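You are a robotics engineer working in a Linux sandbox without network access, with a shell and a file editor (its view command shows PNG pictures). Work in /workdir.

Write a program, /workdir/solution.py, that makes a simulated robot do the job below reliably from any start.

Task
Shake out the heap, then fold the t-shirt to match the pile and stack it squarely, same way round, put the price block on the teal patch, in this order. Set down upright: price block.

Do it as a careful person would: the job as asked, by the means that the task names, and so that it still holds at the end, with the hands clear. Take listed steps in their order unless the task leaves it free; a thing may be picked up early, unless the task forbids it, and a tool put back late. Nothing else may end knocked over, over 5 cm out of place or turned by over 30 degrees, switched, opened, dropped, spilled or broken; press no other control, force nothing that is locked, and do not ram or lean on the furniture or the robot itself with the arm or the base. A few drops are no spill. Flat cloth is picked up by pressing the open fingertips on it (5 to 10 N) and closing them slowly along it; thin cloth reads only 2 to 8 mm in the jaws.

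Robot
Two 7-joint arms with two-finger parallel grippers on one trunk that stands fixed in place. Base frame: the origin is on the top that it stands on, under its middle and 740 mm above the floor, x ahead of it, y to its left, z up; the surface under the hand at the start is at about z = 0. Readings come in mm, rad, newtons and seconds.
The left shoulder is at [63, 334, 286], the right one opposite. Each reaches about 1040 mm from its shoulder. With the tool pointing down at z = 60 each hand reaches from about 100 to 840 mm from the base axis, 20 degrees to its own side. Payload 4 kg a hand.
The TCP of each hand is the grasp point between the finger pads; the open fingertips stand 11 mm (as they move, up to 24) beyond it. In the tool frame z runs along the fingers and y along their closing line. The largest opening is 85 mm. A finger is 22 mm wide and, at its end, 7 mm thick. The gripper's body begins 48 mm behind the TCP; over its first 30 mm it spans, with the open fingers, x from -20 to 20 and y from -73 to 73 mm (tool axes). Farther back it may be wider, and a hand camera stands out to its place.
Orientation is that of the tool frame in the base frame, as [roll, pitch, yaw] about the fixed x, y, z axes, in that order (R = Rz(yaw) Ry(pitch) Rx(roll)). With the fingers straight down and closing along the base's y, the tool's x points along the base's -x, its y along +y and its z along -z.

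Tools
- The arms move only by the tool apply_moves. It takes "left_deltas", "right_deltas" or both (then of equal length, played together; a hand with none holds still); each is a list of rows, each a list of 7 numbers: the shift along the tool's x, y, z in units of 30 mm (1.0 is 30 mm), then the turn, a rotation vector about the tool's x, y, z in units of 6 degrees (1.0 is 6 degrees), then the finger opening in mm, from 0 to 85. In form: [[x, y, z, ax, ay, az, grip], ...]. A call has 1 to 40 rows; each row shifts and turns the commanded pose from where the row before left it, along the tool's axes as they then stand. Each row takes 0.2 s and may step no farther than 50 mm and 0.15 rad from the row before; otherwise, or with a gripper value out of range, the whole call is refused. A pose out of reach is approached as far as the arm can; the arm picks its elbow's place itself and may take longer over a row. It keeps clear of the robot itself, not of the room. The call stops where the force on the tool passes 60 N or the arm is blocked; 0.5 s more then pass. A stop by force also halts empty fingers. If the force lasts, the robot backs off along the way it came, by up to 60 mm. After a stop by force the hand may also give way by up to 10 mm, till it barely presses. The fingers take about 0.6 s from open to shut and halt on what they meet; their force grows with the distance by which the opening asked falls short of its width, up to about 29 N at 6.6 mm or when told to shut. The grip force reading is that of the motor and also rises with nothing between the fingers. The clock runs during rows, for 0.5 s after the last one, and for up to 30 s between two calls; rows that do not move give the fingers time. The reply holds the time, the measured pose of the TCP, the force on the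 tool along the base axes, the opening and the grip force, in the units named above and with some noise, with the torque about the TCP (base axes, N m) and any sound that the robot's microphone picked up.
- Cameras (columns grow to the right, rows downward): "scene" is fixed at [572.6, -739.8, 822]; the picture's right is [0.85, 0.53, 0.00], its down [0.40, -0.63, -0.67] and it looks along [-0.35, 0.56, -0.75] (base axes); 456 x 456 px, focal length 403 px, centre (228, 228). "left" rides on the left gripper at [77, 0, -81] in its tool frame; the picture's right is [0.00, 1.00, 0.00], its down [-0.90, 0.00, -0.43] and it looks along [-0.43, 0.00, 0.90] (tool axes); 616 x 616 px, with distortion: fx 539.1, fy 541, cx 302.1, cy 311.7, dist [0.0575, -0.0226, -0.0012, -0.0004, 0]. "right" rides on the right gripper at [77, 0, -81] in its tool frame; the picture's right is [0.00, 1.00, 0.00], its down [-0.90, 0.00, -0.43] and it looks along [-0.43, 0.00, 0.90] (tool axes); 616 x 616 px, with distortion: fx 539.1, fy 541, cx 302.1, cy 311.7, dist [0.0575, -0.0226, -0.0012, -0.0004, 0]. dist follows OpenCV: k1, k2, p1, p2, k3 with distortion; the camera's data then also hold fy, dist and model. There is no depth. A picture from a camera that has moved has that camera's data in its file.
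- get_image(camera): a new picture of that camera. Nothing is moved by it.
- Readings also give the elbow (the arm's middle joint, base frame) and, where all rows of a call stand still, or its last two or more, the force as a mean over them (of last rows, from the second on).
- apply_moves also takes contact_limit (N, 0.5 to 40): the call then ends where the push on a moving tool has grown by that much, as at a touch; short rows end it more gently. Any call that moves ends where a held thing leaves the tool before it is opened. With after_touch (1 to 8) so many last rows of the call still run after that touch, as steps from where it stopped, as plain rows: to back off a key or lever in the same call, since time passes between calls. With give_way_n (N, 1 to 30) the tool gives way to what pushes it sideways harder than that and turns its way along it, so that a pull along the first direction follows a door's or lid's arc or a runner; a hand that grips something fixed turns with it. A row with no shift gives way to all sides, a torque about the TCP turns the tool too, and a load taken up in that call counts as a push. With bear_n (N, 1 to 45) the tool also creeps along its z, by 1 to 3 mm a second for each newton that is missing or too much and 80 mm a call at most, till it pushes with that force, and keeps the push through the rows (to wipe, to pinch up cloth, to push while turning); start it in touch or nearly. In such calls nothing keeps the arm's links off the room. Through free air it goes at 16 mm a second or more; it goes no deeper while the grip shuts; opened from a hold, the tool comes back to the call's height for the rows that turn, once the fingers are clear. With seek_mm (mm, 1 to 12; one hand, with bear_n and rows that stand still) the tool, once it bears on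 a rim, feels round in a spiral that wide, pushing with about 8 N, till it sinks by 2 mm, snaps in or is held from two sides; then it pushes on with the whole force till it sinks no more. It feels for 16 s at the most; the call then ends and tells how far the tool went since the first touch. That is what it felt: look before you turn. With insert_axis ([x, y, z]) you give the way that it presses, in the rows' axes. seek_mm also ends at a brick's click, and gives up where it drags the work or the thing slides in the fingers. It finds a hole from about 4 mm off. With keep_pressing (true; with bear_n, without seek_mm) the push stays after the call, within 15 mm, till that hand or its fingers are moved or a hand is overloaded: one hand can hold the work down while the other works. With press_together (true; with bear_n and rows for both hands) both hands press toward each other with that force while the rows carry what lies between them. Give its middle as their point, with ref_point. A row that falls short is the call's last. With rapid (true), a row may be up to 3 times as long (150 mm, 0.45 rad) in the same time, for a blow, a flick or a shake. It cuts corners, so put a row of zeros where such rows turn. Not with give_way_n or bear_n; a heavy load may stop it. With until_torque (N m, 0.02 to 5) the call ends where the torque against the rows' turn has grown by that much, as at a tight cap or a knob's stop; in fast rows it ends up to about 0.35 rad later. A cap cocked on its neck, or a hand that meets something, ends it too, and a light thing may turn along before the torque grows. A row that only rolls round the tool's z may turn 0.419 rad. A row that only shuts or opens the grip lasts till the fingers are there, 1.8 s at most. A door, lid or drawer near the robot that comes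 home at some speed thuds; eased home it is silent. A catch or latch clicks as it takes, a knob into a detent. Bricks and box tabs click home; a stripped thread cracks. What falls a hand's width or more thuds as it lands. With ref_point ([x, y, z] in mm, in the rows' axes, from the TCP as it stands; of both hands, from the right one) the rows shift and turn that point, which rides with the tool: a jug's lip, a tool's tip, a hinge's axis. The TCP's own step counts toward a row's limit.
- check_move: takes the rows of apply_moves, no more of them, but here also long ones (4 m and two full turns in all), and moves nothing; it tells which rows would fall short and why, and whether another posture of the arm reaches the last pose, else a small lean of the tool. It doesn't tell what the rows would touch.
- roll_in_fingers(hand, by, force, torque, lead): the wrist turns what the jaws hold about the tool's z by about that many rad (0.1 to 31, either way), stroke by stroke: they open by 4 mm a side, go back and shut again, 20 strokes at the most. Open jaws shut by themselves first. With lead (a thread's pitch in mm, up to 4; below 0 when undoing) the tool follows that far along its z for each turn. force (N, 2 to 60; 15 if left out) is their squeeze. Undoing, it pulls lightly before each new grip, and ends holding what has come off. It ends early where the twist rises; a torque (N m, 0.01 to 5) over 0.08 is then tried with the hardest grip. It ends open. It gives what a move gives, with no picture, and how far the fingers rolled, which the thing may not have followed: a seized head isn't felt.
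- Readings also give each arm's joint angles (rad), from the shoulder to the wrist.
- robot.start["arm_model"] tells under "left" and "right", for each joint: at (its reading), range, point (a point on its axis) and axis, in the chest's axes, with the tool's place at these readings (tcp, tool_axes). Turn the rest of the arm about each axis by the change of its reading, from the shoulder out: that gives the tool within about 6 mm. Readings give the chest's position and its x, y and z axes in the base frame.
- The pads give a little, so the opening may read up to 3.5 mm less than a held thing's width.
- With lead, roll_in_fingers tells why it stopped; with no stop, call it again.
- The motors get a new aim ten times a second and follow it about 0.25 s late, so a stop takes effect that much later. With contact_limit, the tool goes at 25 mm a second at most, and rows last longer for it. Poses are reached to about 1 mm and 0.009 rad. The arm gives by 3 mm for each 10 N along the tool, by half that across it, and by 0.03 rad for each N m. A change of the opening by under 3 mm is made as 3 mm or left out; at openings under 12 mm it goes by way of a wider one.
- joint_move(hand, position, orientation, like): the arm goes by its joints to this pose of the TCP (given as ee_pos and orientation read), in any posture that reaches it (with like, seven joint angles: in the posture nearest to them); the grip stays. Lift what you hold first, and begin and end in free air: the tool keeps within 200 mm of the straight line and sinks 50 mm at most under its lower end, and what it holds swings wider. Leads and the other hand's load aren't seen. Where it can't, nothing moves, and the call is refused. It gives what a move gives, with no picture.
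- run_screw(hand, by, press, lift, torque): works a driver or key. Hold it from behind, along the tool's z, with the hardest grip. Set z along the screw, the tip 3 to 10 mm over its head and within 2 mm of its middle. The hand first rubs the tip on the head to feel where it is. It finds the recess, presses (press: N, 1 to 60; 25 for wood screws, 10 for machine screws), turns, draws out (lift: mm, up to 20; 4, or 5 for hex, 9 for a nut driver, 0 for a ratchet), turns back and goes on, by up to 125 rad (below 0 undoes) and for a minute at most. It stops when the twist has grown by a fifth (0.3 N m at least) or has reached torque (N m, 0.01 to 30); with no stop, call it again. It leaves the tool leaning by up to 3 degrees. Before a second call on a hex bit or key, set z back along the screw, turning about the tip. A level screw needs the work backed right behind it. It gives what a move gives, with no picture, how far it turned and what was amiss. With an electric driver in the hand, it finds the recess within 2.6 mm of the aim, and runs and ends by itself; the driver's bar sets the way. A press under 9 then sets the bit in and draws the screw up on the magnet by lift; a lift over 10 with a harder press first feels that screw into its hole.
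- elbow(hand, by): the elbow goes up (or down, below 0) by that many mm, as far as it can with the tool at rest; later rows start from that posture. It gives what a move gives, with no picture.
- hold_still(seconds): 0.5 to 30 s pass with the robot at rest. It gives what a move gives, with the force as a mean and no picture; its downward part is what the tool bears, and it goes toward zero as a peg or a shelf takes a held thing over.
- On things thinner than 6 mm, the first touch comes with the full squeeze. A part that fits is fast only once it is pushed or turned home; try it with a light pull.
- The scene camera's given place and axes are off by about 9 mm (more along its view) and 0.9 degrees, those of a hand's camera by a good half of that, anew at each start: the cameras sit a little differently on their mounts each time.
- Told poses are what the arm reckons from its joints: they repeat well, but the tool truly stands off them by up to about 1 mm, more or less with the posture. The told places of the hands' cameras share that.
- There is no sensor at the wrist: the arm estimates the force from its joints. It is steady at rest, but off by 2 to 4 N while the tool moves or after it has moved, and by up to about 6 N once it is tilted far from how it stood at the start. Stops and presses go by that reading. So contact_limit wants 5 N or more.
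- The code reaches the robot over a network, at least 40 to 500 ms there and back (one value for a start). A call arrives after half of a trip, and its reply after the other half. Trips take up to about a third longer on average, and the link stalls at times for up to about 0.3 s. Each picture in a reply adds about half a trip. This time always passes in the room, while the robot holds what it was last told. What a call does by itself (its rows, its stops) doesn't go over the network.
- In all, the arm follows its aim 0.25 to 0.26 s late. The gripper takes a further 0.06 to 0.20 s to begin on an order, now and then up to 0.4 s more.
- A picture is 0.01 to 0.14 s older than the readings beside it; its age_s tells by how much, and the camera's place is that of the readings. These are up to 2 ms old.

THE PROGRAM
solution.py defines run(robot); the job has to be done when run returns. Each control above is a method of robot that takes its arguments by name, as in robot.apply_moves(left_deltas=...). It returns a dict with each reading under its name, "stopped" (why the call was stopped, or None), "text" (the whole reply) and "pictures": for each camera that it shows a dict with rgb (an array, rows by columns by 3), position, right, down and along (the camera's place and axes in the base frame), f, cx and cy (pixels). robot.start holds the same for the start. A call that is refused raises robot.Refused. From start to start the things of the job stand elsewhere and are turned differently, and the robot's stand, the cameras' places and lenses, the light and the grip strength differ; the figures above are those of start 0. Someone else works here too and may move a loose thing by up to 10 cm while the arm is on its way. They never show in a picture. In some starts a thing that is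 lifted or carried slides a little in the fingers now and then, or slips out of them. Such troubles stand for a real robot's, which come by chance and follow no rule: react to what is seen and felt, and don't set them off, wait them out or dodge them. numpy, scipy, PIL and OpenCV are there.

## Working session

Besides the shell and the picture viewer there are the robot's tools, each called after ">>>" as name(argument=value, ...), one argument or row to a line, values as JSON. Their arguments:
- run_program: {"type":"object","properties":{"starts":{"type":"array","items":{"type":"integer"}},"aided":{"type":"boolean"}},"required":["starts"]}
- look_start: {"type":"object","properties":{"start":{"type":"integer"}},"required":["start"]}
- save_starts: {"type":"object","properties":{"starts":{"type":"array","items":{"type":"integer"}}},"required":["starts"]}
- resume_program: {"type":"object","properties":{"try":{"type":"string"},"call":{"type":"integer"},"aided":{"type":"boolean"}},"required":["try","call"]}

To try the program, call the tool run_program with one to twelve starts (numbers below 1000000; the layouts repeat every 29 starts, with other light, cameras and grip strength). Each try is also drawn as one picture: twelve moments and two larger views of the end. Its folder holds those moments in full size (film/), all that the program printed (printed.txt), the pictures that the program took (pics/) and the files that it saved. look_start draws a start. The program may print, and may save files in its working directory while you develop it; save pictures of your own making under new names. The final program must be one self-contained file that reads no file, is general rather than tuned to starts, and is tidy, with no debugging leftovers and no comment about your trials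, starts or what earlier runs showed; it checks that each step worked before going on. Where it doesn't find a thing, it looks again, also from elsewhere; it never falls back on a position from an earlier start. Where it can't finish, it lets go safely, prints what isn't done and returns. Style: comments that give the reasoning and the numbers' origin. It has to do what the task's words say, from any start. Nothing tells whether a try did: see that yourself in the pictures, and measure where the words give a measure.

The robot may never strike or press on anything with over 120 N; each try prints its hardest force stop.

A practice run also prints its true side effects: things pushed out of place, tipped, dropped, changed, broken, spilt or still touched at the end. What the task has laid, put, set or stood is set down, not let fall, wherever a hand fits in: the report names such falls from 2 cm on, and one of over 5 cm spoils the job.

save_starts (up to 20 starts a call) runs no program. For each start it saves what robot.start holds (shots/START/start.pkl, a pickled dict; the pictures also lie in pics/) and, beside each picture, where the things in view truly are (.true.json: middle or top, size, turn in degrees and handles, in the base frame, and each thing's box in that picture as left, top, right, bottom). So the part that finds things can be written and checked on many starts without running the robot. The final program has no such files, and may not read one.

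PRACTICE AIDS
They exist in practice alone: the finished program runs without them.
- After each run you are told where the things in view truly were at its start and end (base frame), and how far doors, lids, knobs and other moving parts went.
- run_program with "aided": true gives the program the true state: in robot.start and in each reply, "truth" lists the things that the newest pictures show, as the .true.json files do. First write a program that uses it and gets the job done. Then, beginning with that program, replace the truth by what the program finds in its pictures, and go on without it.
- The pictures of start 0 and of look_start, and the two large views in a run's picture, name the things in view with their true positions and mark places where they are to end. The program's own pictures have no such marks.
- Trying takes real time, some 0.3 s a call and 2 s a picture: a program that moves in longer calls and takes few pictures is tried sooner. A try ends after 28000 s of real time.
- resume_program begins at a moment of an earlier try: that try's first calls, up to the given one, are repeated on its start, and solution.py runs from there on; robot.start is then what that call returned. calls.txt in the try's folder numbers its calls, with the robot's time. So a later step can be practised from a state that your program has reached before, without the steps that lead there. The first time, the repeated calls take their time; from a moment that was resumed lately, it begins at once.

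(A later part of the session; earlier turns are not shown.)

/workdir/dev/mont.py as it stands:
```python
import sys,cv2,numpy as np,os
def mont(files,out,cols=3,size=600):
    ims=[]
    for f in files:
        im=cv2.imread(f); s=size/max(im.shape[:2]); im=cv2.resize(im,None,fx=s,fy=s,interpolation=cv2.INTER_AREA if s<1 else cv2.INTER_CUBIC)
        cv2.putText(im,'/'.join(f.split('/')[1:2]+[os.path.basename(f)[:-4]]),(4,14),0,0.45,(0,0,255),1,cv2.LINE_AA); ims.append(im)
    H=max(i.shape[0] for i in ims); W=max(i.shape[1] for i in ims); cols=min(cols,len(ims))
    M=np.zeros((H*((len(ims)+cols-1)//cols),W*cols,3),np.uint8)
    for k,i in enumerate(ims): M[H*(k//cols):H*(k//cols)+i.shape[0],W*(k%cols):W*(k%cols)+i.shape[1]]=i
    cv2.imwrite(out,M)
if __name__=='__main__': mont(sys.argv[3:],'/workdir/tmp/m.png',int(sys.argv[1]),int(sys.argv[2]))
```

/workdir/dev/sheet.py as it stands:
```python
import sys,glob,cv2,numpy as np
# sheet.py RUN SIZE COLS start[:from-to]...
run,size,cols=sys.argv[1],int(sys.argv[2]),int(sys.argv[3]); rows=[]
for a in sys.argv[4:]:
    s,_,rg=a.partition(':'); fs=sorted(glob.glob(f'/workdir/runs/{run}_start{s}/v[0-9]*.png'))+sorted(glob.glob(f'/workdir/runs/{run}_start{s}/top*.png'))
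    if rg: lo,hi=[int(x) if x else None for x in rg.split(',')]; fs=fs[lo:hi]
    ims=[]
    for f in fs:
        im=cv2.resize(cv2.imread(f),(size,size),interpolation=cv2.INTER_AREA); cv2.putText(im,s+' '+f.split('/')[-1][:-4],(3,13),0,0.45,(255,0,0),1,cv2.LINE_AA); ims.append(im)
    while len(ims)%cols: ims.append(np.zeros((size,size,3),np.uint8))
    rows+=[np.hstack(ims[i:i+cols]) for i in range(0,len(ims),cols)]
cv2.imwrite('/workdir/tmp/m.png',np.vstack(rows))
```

View /workdir/tmp/m.png

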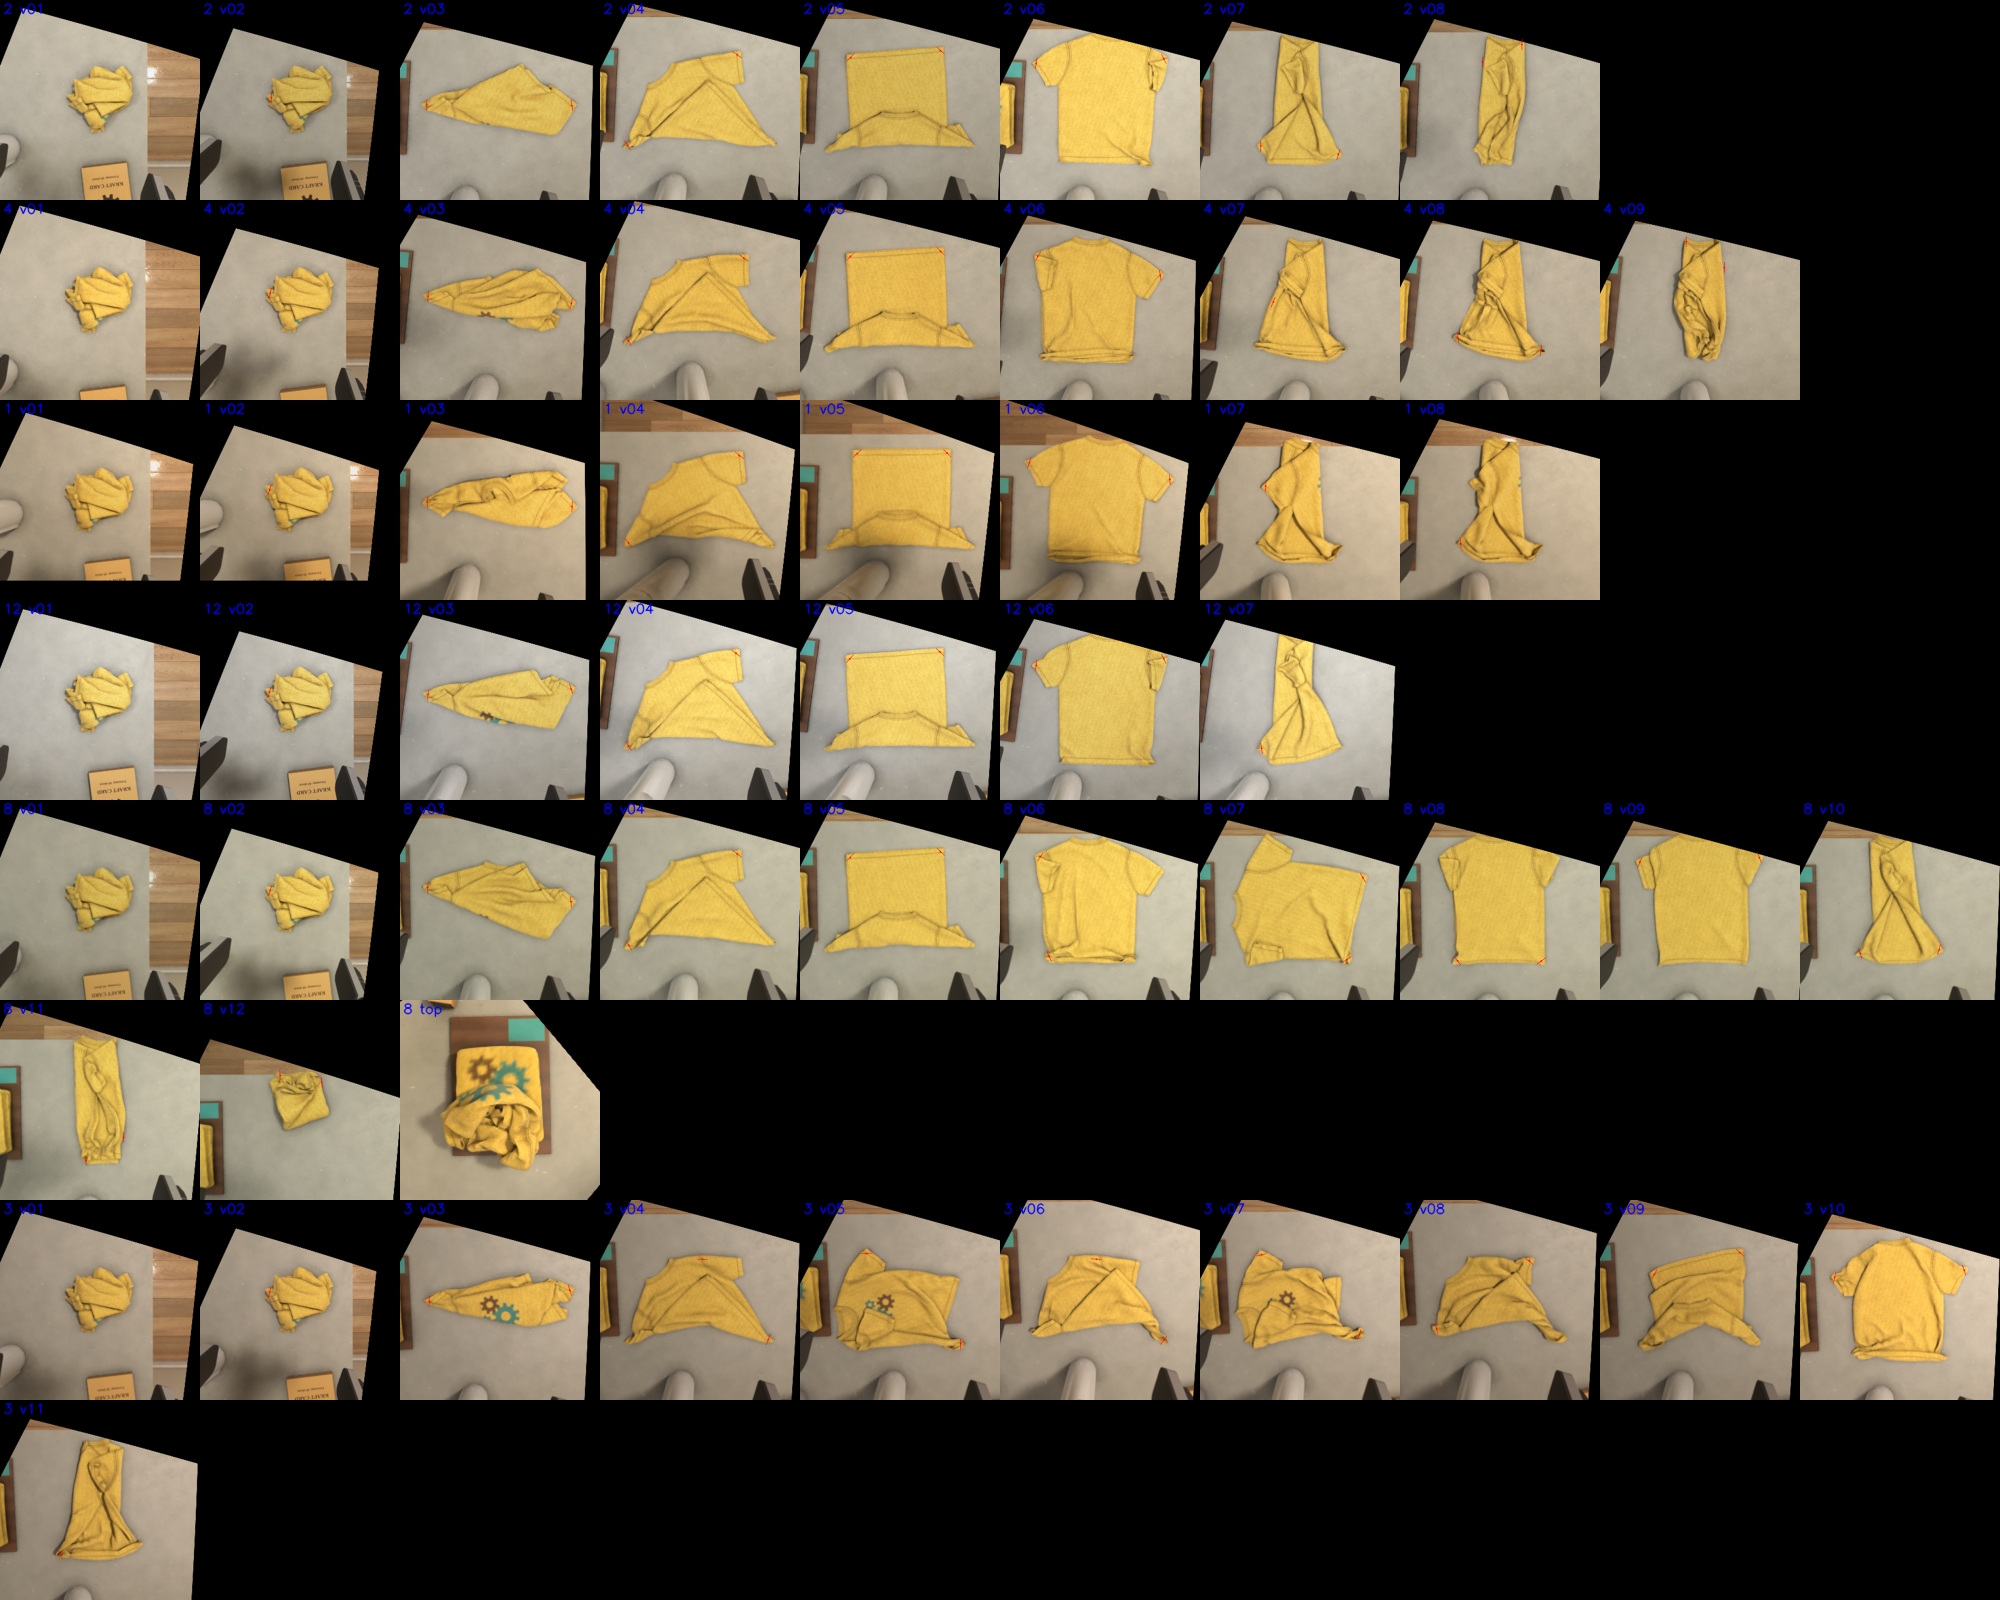

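```bash
cd /workdir; python3 dev/sheet.py 010 166 12 0:2,14 5:2,14 7:2,26 11:2,14 21:2,26 24:2,14
```

```text
(no output)
```

View /workdir/tmp/m.png

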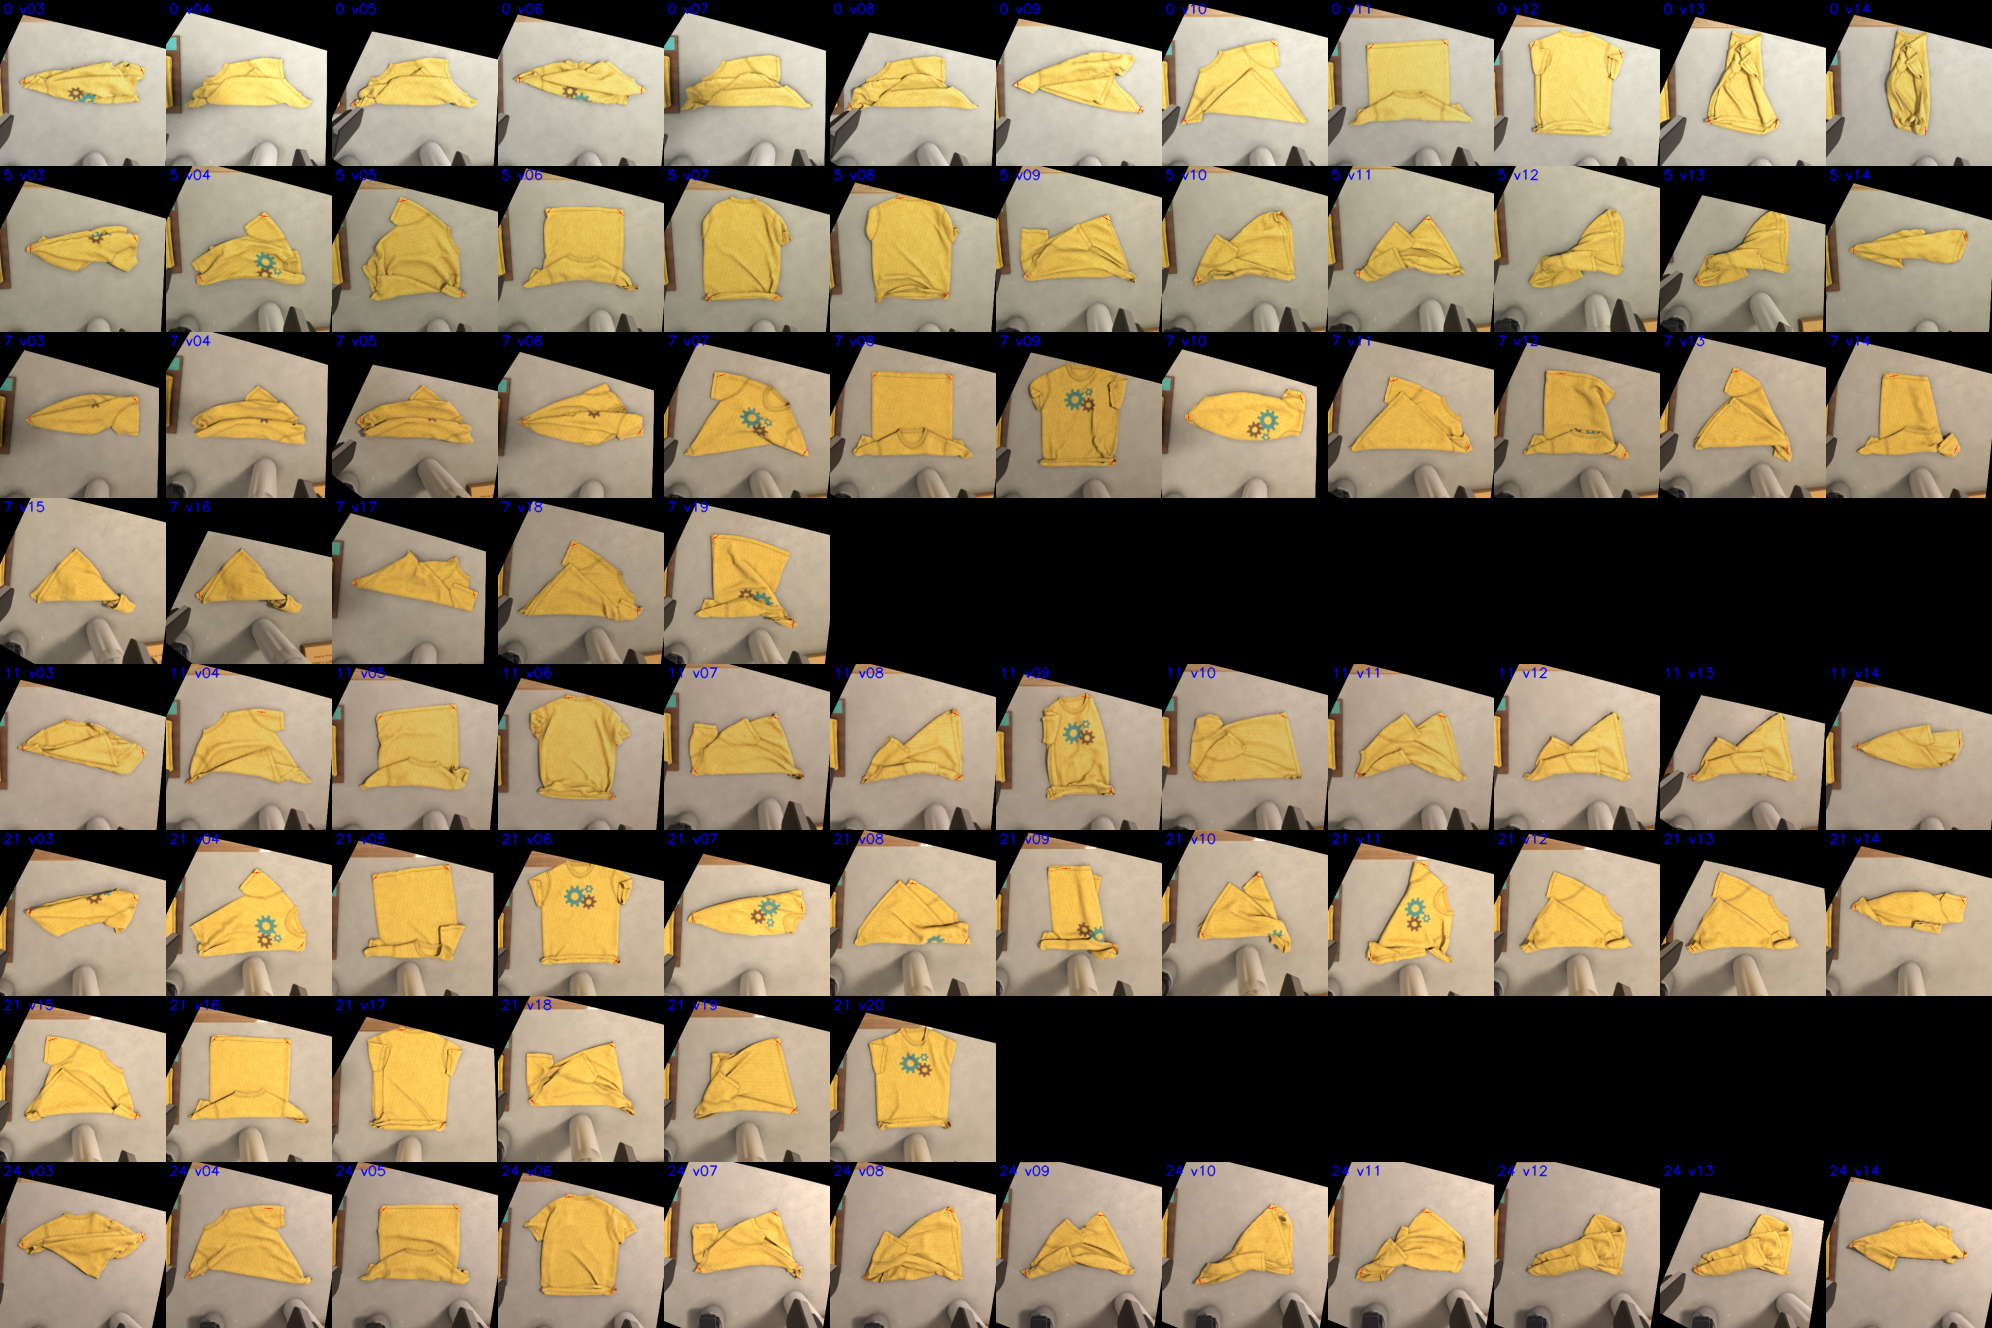

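```bash
cd /workdir; python3 dev/mont.py 4 495 runs/010_start2/v0{5,6,7,8}.png runs/010_start1/v0{6,7}.png runs/010_start12/v0{6,7}.png runs/010_start8/v{09,10,11,12}.png; sed -n '/v05/,$p' runs/010_start2/log.txt | cut -c1-200
```

```text
   == v05 area 109468 at [357, -416] whole True
   == pinch {'left': ([495, -254], [136]), 'right': ([518, -551], [46])}
#77 [1257s t=192.6] call<travel 13   L[496, -251, 125, 92, 3, -6] f[0, -1, -1] w=85.1 e467 R[518, -551, 126, 132, 0, 0] f[-2, 1, 0] w=85.1 e621
#78 [1264s t=194.4] call<pinch 5   L[495, -251, 28, 92, 0, -4] f[1, -1, 0] w=36.3 e408 R[518, -551, 29, 132, 0, 0] f[1, 0, 1] w=35.6 e576
#79 [1353s t=202.3] call<pinch 5 {'bear_n': 7.0}  L[495, -254, 26, 92, 0, -4] f[-3, -1, 7] w=5.0 e404 R[520, -551, 26, 132, 1, 0] f[-1, 1, 7] w=4.0 e576
#80 [1400s t=206.4] call<spread 12   L[497, -260, 459, 87, 18, -30] f[1, 0, -2] w=4.0 e617 R[504, -557, 461, 127, 0, -6] f[-1, 2, 0] w=3.6 e661
#81 [1462s t=211.8] call<shake 7 {'rapid': True}  L[496, -261, 460, 87, 18, -30] f[1, 1, 0] w=4.0 e617 R[503, -557, 462, 127, 0, -6] f[0, 3, -1] w=3.6 e661
#82 [1466s t=None] call<scene get_image {'camera': 'scene'} 
       [[513, -572, 453], [503, -261, 441], [481, -240, 107], [481, -600, 102]] neck [467, -416, 30] open 0.19 top 456.0
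#83 [1551s t=218.4] call<release 27   L[203, -272, 29, 87, 0, 0] f[1, 0, 1] w=4.3 e508 R[204, -558, 29, 127, 0, 0] f[1, 1, 3] w=4.0 e647
#84 [1578s t=220.5] call<release 4 {'bear_n': 5}  L[203, -271, 25, 87, 0, 0] f[-1, 1, 2] w=36.3 e506 R[204, -557, 27, 127, 0, 0] f[-1, 1, 2] w=35.6 e646
#85 [1596s t=222.6] call<release 3   L[203, -271, 124, 87, 0, 0] f[0, 0, 0] w=36.3 e548 R[203, -557, 125, 127, 0, 0] f[0, 0, -1] w=35.6 e694
#86 [1607s t=226.7] call<travel 16   L[430, 323, 330, 149, -6, 0] f[1, -2, -1] w=85.1 e690 R[458, -412, 506, 165, 3, -3] f[0, 1, -2] w=85.1 e692
#87 [1610s t=None] call<snap get_image {'camera': 'right'} 
       [[175, -566, 12], [188, -260, 10], [514, -184, 11], [511, -565, 16]] neck [602, -427, 2] open 0.94 top 26.0
#88 [1612s t=228.2] call<travel 1   L[430, 321, 330, 149, -6, 0] f[0, -1, 0] w=85.1 e690 R[449, -388, 505, 165, 3, -3] f[1, 1, -1] w=85.1 e695
#89 [1614s t=None] call<snap get_image {'camera': 'right'} 
       [[175, -566, 12], [188, -260, 10], [514, -184, 11], [511, -565, 16]] neck [602, -427, 2] open 0.94 top 26.0
   == v06 area 138568 at [391, -392] whole False
   == pinch {'right': ([509, -183], [170])}
#90 [1620s t=231.8] call<travel 11   L[429, 322, 330, 149, -6, 0] f[0, -1, 0] w=85.1 e692 R[509, -182, 125, 84, 0, 0] f[-2, 1, 0] w=85.1 e630
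#91 [1632s t=234.2] call<pinch 5   R[510, -183, 28, 84, 0, 0] f[-1, 1, 0] w=35.6 e587
#92 [1662s t=237.1] call<pinch 5 {'bear_n': 7.0}  R[510, -182, 26, 84, 0, 0] f[-2, 0, 8] w=4.0 e584
#93 [1701s t=240.7] call<release 14   R[502, -474, 30, 84, 0, 0] f[0, 3, 7] w=4.0 e590
#94 [1731s t=242.6] call<release 4 {'bear_n': 5}  R[501, -474, 29, 84, 1, 0] f[1, 0, 4] w=36.3 e591
#95 [1750s t=244.0] call<release 3   R[501, -474, 128, 84, 0, 0] f[0, 1, -2] w=36.3 e636
   == pinch {'right': ([525, -604], [27])}
#96 [1756s t=245.8] call<travel 5   L[431, 322, 331, 149, -6, 0] f[-1, -1, -1] w=85.1 e690 R[525, -604, 125, 116, 0, 0] f[0, 2, -2] w=84.8 e588
#97 [1759s t=247.2] call<raise_elbows elbow {'hand': 'right', 'by': 13.829986507440026}  L[431, 322, 331, 149, -6, 0] f[-1, -1, -1] w=85.1 e691 R[525, -604, 125, 116, 0, 0] f[0, 2, -1] w=84.8 e599
#98 [1765s t=248.9] call<pinch 5   R[525, -604, 28, 116, 0, 0] f[-1, -1, 2] w=36.3 e557
#99 [1863s t=256.2] call<pinch 5 {'bear_n': 7.0}  R[525, -605, 28, 116, 0, 0] f[-3, 0, 7] w=5.0 e556
#100 [1894s t=259.0] call<release 10   R[533, -417, 32, 116, 0, 0] f[-1, -2, 9] w=4.0 e588
#101 [1919s t=260.9] call<release 4 {'bear_n': 5}  R[533, -413, 31, 116, 0, 0] f[0, 0, 4] w=36.3 e587
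#102 [1935s t=262.3] call<release 3   R[532, -414, 129, 116, 0, 0] f[0, 1, -1] w=36.0 e632
#103 [1938s t=264.9] call<travel 9   L[429, 322, 330, 149, -6, 0] f[0, 0, -1] w=85.1 e692 R[445, -388, 506, 165, 3, -3] f[-1, 2, -2] w=85.1 e698
#104 [1940s t=None] call<snap get_image {'camera': 'right'} 
       [[212, -576, 2], [245, -290, 8], [510, -454, 18], [509, -380, 17]] neck [598, -430, 2] open 0.49 top 36.0
#105 [1942s t=266.2] call<travel 1   L[430, 322, 330, 149, -6, 0] f[-1, -1, 0] w=85.1 e690 R[448, -427, 505, 165, 3, -2] f[2, 2, 0] w=85.1 e695
#106 [1944s t=None] call<snap get_image {'camera': 'right'} 
       [[212, -576, 2], [245, -290, 8], [510, -454, 18], [509, -380, 17]] neck [598, -430, 2] open 0.49 top 36.0
   == v07 area 70340 at [397, -432] whole False
   == pinch {'left': ([243, -304], [-179])}
#107 [1952s t=271.5] call<travel 15   L[245, -304, 127, 92, 0, 0] f[0, 0, 0] w=85.1 e509 R[423, -747, 332, 150, 0, 0] f[0, 2, 0] w=85.1 e631
#108 [1959s t=273.3] call<pinch 5   L[243, -304, 28, 92, 0, 0] f[1, 1, -2] w=36.3 e470
#109 [2033s t=280.6] call<pinch 5 {'bear_n': 7.0}  L[242, -306, 26, 92, 0, -1] f[-2, 0, 8] w=3.6 e470
#110 [2050s t=282.1] call<release 4   L[242, -355, 30, 92, 0, 0] f[0, 1, 4] w=3.6 e404
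#111 [2076s t=284.2] call<release 4 {'bear_n': 5}  L[242, -355, 29, 92, 0, 0] f[0, -1, 4] w=36.0 e405
#112 [2092s t=286.2] call<release 3   L[242, -353, 124, 92, 0, -3] f[0, -1, -1] w=36.0 e464
   == pinch {'right': ([215, -560], [-16])}
#113 [2100s t=291.1] call<travel 16   L[431, 322, 328, 149, -6, 0] f[-1, 0, 0] w=85.1 e691 R[216, -560, 125, 76, 0, 0] f[0, 0, 0] w=85.1 e694
#114 [2105s t=292.8] call<pinch 5   R[215, -559, 28, 76, 0, 0] f[0, 0, 2] w=36.3 e645
#115 [2176s t=300.2] call<pinch 5 {'bear_n': 7.0}  R[214, -560, 26, 76, 0, 0] f[-3, 1, 7] w=3.6 e644
#116 [2199s t=302.6] call<release 8   R[227, -413, 30, 76, -12, 6] f[-3, 0, 1] w=3.3 e644
#117 [2233s t=305.7] call<release 4 {'bear_n': 5}  R[228, -413, 27, 76, -11, 6] f[0, 3, 7] w=35.3 e642
#118 [2245s t=307.4] call<release 3   R[226, -413, 128, 76, -12, 6] f[-1, -1, -1] w=36.3 e696
#119 [2253s t=313.2] call<travel 21   L[431, 322, 330, 149, -6, 0] f[-1, 0, -1] w=85.1 e692 R[427, -479, 504, 165, 5, 3] f[-1, 0, -1] w=85.1 e697
#120 [2255s t=None] call<snap get_image {'camera': 'right'} 
       [[208, -420, 18], [240, -327, 6], [509, -455, 19], [507, -380, 16]] neck [598, -430, 2] open 0.38 top 40.0
   == v08 area 54216 at [400, -412] whole False
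   == pinch {'left': ([524, -355], [-2]), 'right': ([582, -485], [-2])}
#121 [2262s t=318.4] call<travel 15   L[526, -344, 130, 100, 6, -24] f[1, -2, 0] w=85.1 e449 R[584, -485, 126, 92, 0, 0] f[0, 3, 0] w=85.1 e600
#122 [2276s t=320.9] call<pinch 5   L[522, -346, 30, 100, 4, -24] f[0, 0, 1] w=35.6 e402 R[582, -485, 28, 92, 0, 0] f[-2, 1, 0] w=37.0 e557
#123 [2377s t=328.6] call<pinch 5 {'bear_n': 7.0}  L[523, -352, 26, 100, 4, -24] f[-3, 1, 8] w=0.7 e391 R[584, -486, 28, 92, 0, -1] f[-4, 1, 8] w=4.3 e557
Traceback (most recent call last):
  File "solution.py", line 1128, in run
    shape=job.fold_across(body,shape,end); print('across at',r.n)
  File "solution.py", line 957, in fold_across
    self.turn_over(grips, {hand: others[hand][0] for hand in HANDS}, 0.8)
    ~~~~~~~~~~~~~~^^^^^^^^^^^^^^^^^^^^^^^^^^^^^^^^^^^^^^^^^^^^^^^^^^^^^^^
  File "solution.py", line 910, in turn_over
    self.pinch(grips, strictness)
    ~~~~~~~~~~^^^^^^^^^^^^^^^^^^^
  File "solution.py", line 1100, in pinch
    return super().pinch(grips,*a,**k)
           ~~~~~~~~~~~~~^^^^^^^^^^^^^^
  File "solution.py", line 755, in pinch
    self.check_hold(poses)
    ~~~~~~~~~~~~~~~^^^^^^^
  File "solution.py", line 760, in check_hold
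    raise Trouble(f"the {hand} hand holds no cloth")
<run_path>.Trouble: the left hand holds no cloth
```

View /workdir/tmp/m.png

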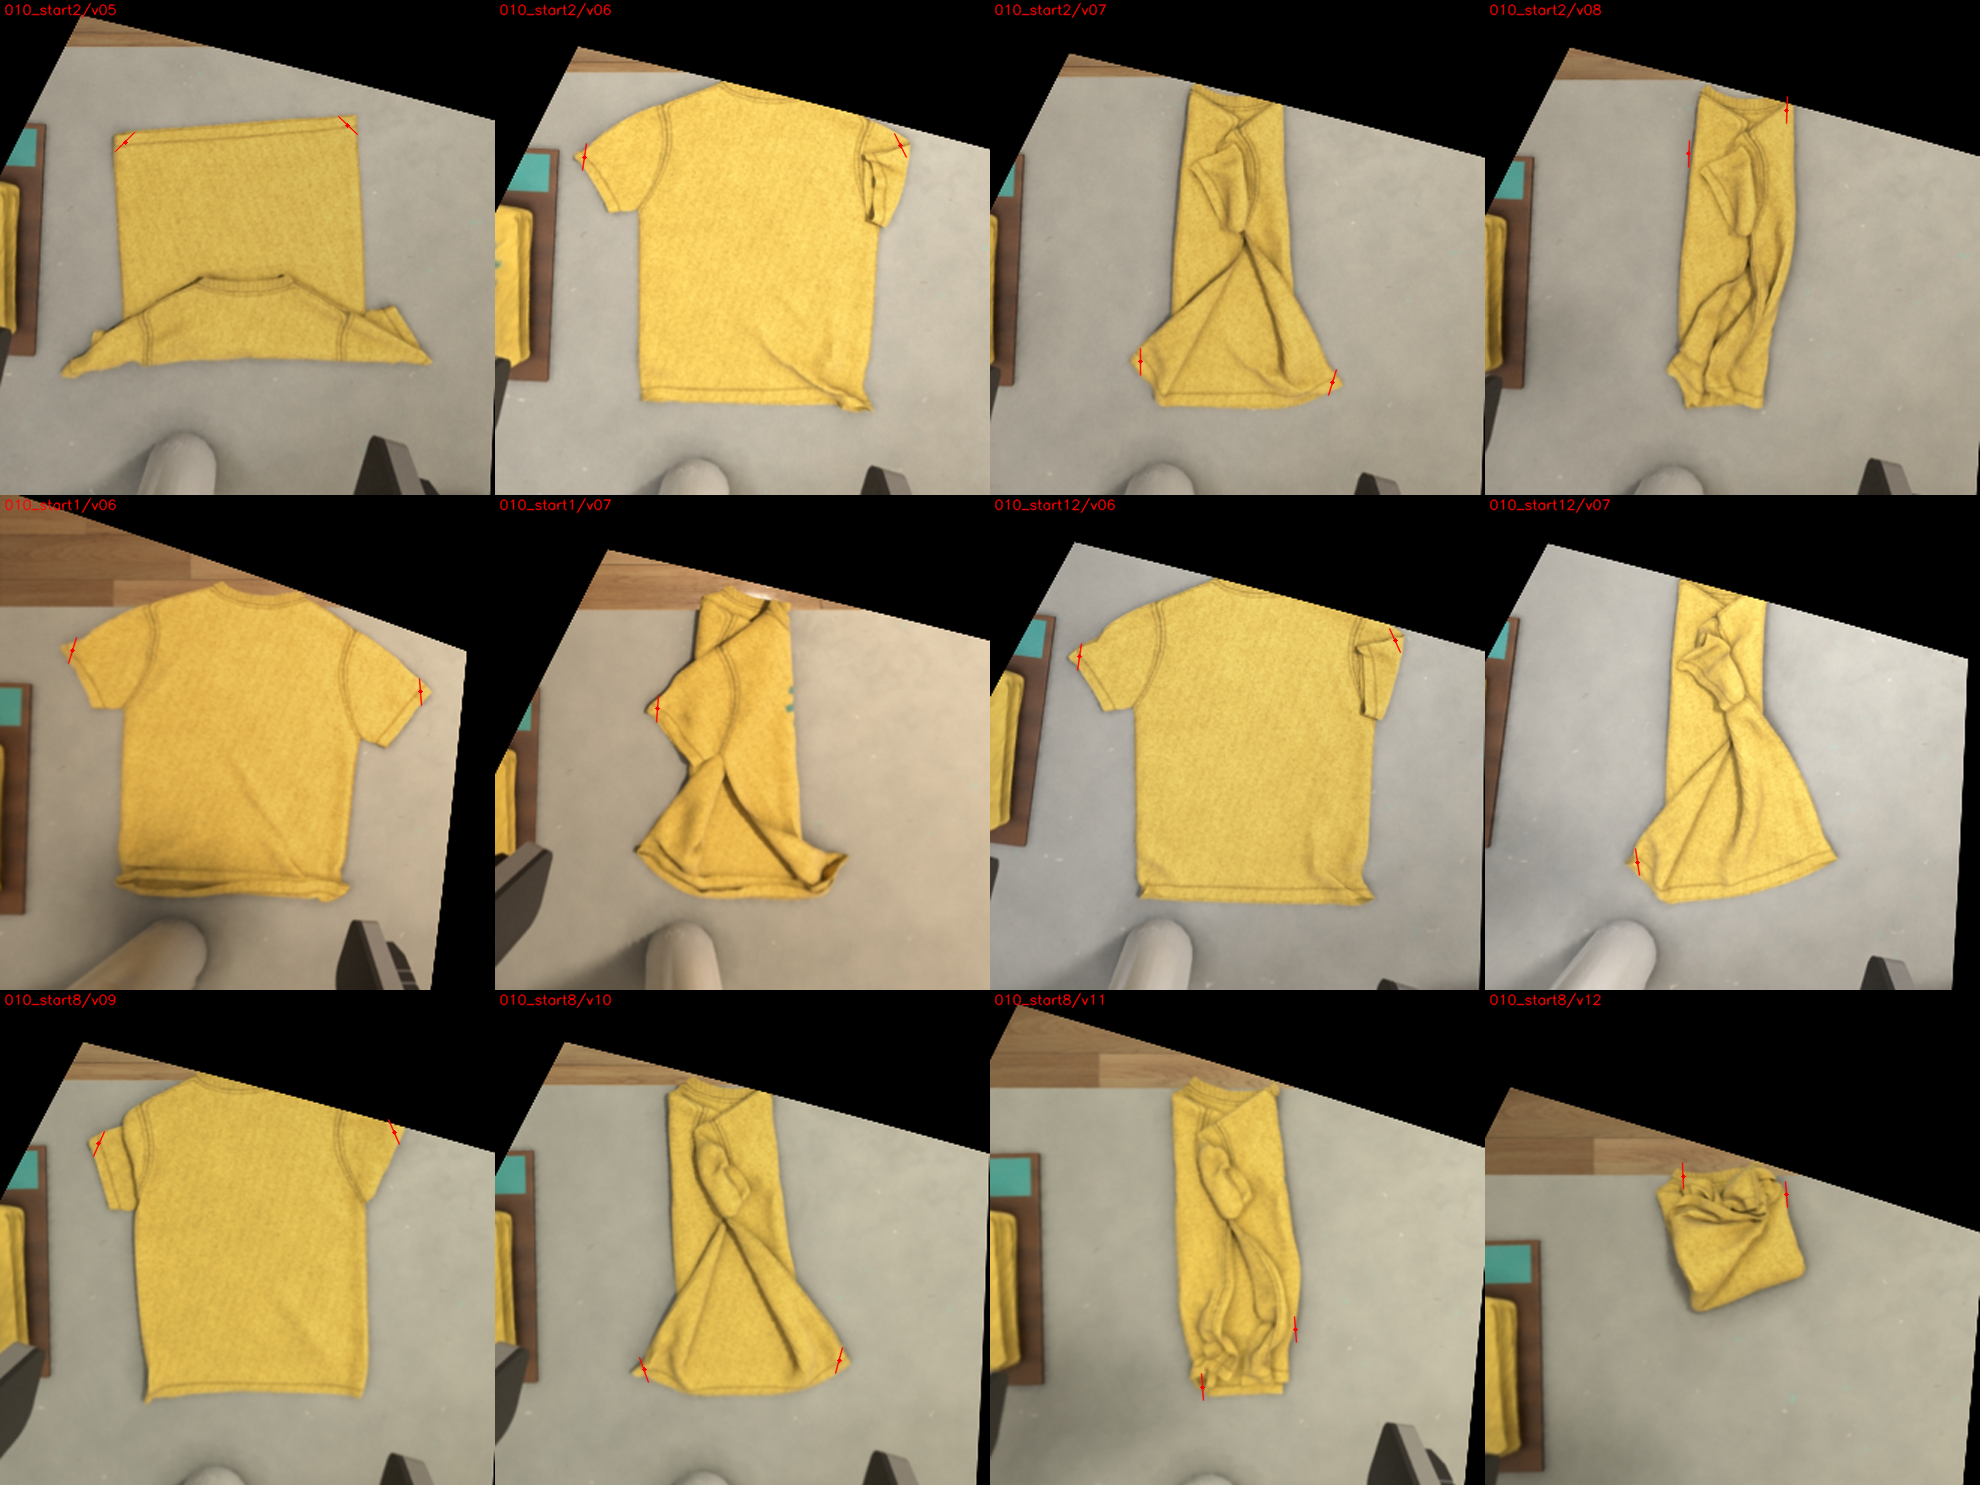

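```bash
cd /workdir; tail -32 runs/010_start0/log.txt | cut -c1-210; echo; tail -27 runs/010_start8/log.txt | cut -c1-210; grep -h -B2 "fell short" runs/010_start{0,7}/log.txt | cut -c1-330;  python3 dev/mont.py 4 495 runs/010_start0/v1{2,3,4,5}.png runs/010_start0/top.png runs/010_start8/top.png runs/010_start2/s0{6,8}*.png
```

```text
#133 [2974s t=436.6] call<pinch 5 {'bear_n': 7.0}  R[256, -124, 26, 124, 0, 0] f[-1, -2, 6] w=4.5 e642
#134 [3042s t=441.1] call<release 14   R[255, -244, 132, 124, -9, -6] f[0, -1, 0] w=35.5 e694
   == pinch {'right': ([244, -391], [-13])}
#135 [3046s t=443.4] call<travel 4   L[430, 346, 330, 152, -6, 0] f[1, 0, 1] w=84.8 e696 R[247, -395, 127, 132, -8, 9] f[-1, 1, 1] w=85.1 e692
#136 [3053s t=445.4] call<pinch 5   R[248, -395, 30, 132, -8, 9] f[0, -1, 2] w=36.5 e639
#137 [3099s t=450.4] call<pinch 5 {'bear_n': 7.0}  R[248, -394, 27, 132, -8, 9] f[0, 1, 8] w=4.5 e638
#138 [3140s t=454.3] call<release 13   R[254, -300, 134, 132, -15, 3] f[0, -1, 0] w=36.5 e692
#139 [3151s t=457.7] call<travel 10   L[430, 346, 330, 153, -6, 0] f[0, 0, 1] w=84.8 e696 R[437, -201, 502, 165, 5, -9] f[1, -2, -1] w=85.1 e691
#140 [3153s t=None] call<snap get_image {'camera': 'right'} 
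       [[260, -280, 35], [258, -258, 44], [531, -287, 5], [487, -259, 44]] neck [598, -272, 2] open 0.39 top 47.0
   == v14 area 56468 at [403, -260] whole False
   == pinch {'left': ([250, -201], [-2]), 'right': ([210, -328], [-2])}
#141 [3163s t=463.8] call<travel 17   L[251, -200, 127, 92, 0, 0] f[0, 0, 0] w=84.8 e587 R[215, -340, 127, 108, -10, 30] f[-1, 0, 2] w=85.1 e680
#142 [3177s t=466.5] call<pinch 5   L[250, -202, 28, 92, 0, 0] f[0, 0, 0] w=35.8 e542 R[213, -339, 30, 108, -10, 30] f[-2, 0, 4] w=36.8 e604
#143 [3282s t=474.6] call<pinch 5 {'bear_n': 7.0}  L[252, -204, 26, 92, 0, 0] f[2, -1, 7] w=3.8 e541 R[213, -337, 28, 108, -10, 30] f[-1, -1, 6] w=2.9 e601
#144 [3379s t=481.6] call<release 23   L[598, -209, 126, 69, 5, -12] f[-1, 0, 0] w=36.5 e449 R[487, -338, 130, 85, 0, 0] f[0, -2, 0] w=35.8 e656
#145 [3389s t=486.0] call<travel 13   L[429, 345, 330, 153, -6, 0] f[1, 0, 0] w=84.8 e696 R[431, -202, 504, 165, 6, -9] f[1, -2, 0] w=85.1 e696
#146 [3392s t=None] call<snap get_image {'camera': 'right'} 
       [[556, -335, 22], [514, -279, 27], [539, -292, 5], [523, -250, 31]] neck [607, -289, 2] open 0.23 top 60.0
#147 [3396s t=489.0] call<travel 2   L[430, 348, 331, 153, -6, 0] f[1, -1, 0] w=84.8 e695 R[465, -221, 564, 165, 15, -6] f[1, -2, 0] w=85.1 e698
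#148 [3398s t=None] call<snap get_image {'camera': 'right'} 
       [[556, -335, 22], [514, -279, 27], [539, -292, 5], [523, -250, 31]] neck [607, -289, 2] open 0.23 top 60.0
   == v15 area 32196 at [518, -255] whole True
   == pinch {'left': ([572, -210], [-2]), 'right': ([596, -347], [-2])}
#149 [3406s t=494.6] call<travel 13   L[573, -204, 125, 84, 0, -12] f[0, -1, 0] w=84.8 e454 R[595, -348, 126, 92, 0, 4] f[-1, 1, 2] w=85.1 e604
#150 [3421s t=497.3] call<pinch 5   L[572, -206, 29, 84, -1, -12] f[1, 0, 1] w=35.8 e409 R[596, -349, 29, 92, 0, 4] f[0, 0, 2] w=36.5 e562
#151 [3507s t=505.4] call<pinch 5 {'bear_n': 7.0}  L[571, -209, 28, 84, -1, -12] f[-1, 0, 6] w=3.5 e409 R[597, -349, 26, 92, 0, 4] f[-2, -2, 7] w=1.6 e560
#152 [3563s t=511.6] call<stack 25   L[487, 200, 307, 75, 0, -12] f[0, 0, 0] w=3.2 e683 R[495, 55, 307, 83, 0, 6] f[-1, -2, 0] w=1.6 e628
#153 [3639s t=518.4] call<release 24   L[264, 187, 183, 75, -18, -6] f[1, 0, 0] w=36.5 e690 R[264, 40, 183, 83, -6, 12] f[1, -1, 1] w=36.8 e681
#154 [3647s t=523.3] call<travel 14   L[402, 121, 440, 130, -3, -6] f[1, 0, 0] w=84.8 e694 R[432, -593, 330, 150, 0, 0] f[-1, -1, 0] w=85.1 e681
#155 [3649s t=None] call<snap get_image {'camera': 'left'} 
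       [[375, 30, 55], [309, 145, 81], [486, 167, 7], [315, 167, 87]] neck [337, 30, 50] open 0.27 top 110.0

#124 [2766s t=373.4] call<travel 9   L[430, 346, 331, 152, -6, 0] f[0, -2, 0] w=85.2 e690 R[257, -513, 124, 76, 0, 0] f[1, -1, 1] w=85.2 e694
#125 [2776s t=375.8] call<pinch 5   R[256, -516, 28, 76, 0, 0] f[0, 0, 2] w=35.6 e647
#126 [2814s t=379.4] call<pinch 5 {'bear_n': 7.0}  R[257, -516, 26, 76, 0, 0] f[1, 1, 7] w=4.0 e645
#127 [2850s t=383.1] call<release 13   R[256, -419, 132, 76, -9, 3] f[1, 0, 1] w=36.0 e695
#128 [2857s t=387.5] call<travel 18   L[430, 345, 330, 152, -6, 0] f[1, 0, 1] w=85.2 e690 R[400, -518, 521, 165, 12, 12] f[1, 1, 0] w=85.2 e698
#129 [2859s t=None] call<snap get_image {'camera': 'right'} 
       [[234, -423, 14], [246, -347, 16], [548, -365, 10], [533, -348, 17]] neck [620, -369, 2] open 0.41 top 43.0
   == v11 area 59048 at [427, -370] whole True
   == pinch {'left': ([226, -324], [3]), 'right': ([302, -448], [3])}
#130 [2868s t=393.2] call<travel 18   L[225, -320, 125, 92, 0, -8] f[-1, 1, 0] w=85.2 e537 R[303, -449, 125, 92, 0, 0] f[0, 1, 0] w=85.2 e693
#131 [2883s t=395.5] call<pinch 5   L[225, -321, 30, 92, 1, -8] f[0, -1, 0] w=36.4 e499 R[302, -449, 29, 92, 0, 0] f[0, 1, 5] w=36.8 e646
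#132 [2998s t=402.7] call<pinch 5 {'bear_n': 7.0}  L[227, -323, 28, 92, 0, -8] f[1, 1, 6] w=4.8 e495 R[303, -449, 30, 92, 0, 0] f[2, 1, 7] w=3.2 e648
#133 [3096s t=409.8] call<release 26   L[613, -297, 134, 60, 24, -18] f[-2, 0, 0] w=35.6 e467 R[614, -431, 131, 60, 0, 0] f[1, 1, 2] w=36.0 e571
#134 [3104s t=414.2] call<travel 15   L[429, 345, 328, 152, -6, 0] f[0, 1, 1] w=85.2 e693 R[406, -505, 521, 165, 12, 12] f[2, 3, 1] w=85.2 e699
#135 [3106s t=None] call<snap get_image {'camera': 'right'} 
       [[568, -409, 66], [556, -288, 15], [561, -360, 11], [544, -347, 16]] neck [628, -345, 1] open 0.19 top 80.0
   == v12 area 26252 at [543, -363] whole True
   == pinch {'left': ([622, -299], [3]), 'right': ([598, -437], [3])}
#136 [3113s t=419.1] call<travel 15   L[617, -289, 128, 108, 9, -27] f[-1, 0, -1] w=85.2 e439 R[598, -436, 126, 92, 0, 0] f[1, 2, 1] w=85.2 e587
#137 [3114s t=420.3] call<raise_elbows elbow {'hand': 'right', 'by': 12.868670140194297}  L[617, -288, 128, 108, 9, -26] f[0, 0, -2] w=85.2 e440 R[598, -436, 126, 92, 0, 0] f[0, 1, 1] w=85.2 e594
#138 [3124s t=422.0] call<pinch 5   L[619, -288, 30, 108, 9, -27] f[0, 0, -1] w=36.4 e399 R[598, -436, 28, 92, 0, 0] f[0, 1, 2] w=36.4 e550
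#139 [3249s t=429.8] call<pinch 5 {'bear_n': 7.0}  L[620, -295, 29, 108, 9, -27] f[-4, -1, 7] w=5.6 e390 R[598, -437, 28, 92, 0, 0] f[0, 0, 7] w=4.4 e549
#140 [3328s t=436.1] call<stack 24   L[466, 82, 276, 121, 0, -12] f[1, -1, -1] w=2.4 e675 R[474, -61, 276, 105, 0, 0] f[1, 0, 0] w=2.4 e661
#141 [3408s t=442.4] call<release 21   L[266, 70, 181, 120, -12, -6] f[0, 0, 0] w=36.4 e690 R[267, -73, 180, 104, 0, 0] f[1, 0, 1] w=36.4 e696
#142 [3417s t=447.3] call<travel 16   L[346, 4, 446, 130, 6, -6] f[0, 0, -1] w=85.2 e699 R[429, -710, 332, 150, 0, 0] f[-1, 1, 1] w=85.2 e646
#143 [3419s t=None] call<snap get_image {'camera': 'left'} 
       [[211, -51, 38], [309, 78, 49], [324, 50, 91], [328, 50, 75]] neck [293, 91, 69] open 0.17 top 141.0
#53 [ 688s t=139.0] call<spread 12   L[501, -37, 461, 78, 11, 1] f[0, 0, 0] w=3.5 e625 R[504, -494, 461, 110, 0, 0] f[0, 0, 1] w=3.8 e664
#54 [ 717s t=141.7] call<shake 7 {'rapid': True}  L[540, -36, 460, 78, 11, 1] f[0, 0, 0] w=3.5 e573 R[548, -495, 462, 110, 0, 0] f[0, 0, 0] w=3.8 e633 left hand out of reach, approached as far as the arm can: row 1 (row 1: joint 6 at its end (1 is at the shoulder); short by 6.0 mm and 0.0 rad)
   == TROUBLE the left hand fell short
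--
#74 [1327s t=218.3] call<spread 12   L[503, -22, 462, 105, 6, -6] f[1, -1, 0] w=3.8 e634 R[502, -504, 463, 89, 0, 0] f[2, -1, 0] w=3.8 e665
#75 [1344s t=220.3] call<shake 7 {'rapid': True}  L[543, -22, 461, 105, 6, -6] f[0, -1, 0] w=3.8 e580 R[548, -504, 462, 90, 0, 0] f[-1, -1, 0] w=3.8 e634 left hand out of reach, approached as far as the arm can: row 1 (row 1: joint 6 at its end (1 is at the shoulder); short by 5.0 mm and 0.0 rad)
   == TROUBLE the left hand fell short
--
#52 [ 627s t=118.7] call<spread 12   L[473, -62, 460, 81, 6, -5] f[0, 0, -2] w=3.3 e627 R[477, -474, 460, 121, 0, 0] f[0, 2, -1] w=3.6 e675
#53 [ 644s t=120.5] call<shake 7 {'rapid': True}  L[511, -62, 459, 81, 6, -5] f[1, 1, -1] w=3.3 e580 R[520, -474, 461, 121, 0, 0] f[0, 2, 0] w=3.6 e652 left hand out of reach, approached as far as the arm can: row 1 (row 1: joint 6 at its end (1 is at the shoulder); short by 8.0 mm and 0.0 rad)
   == TROUBLE the right hand fell short
```

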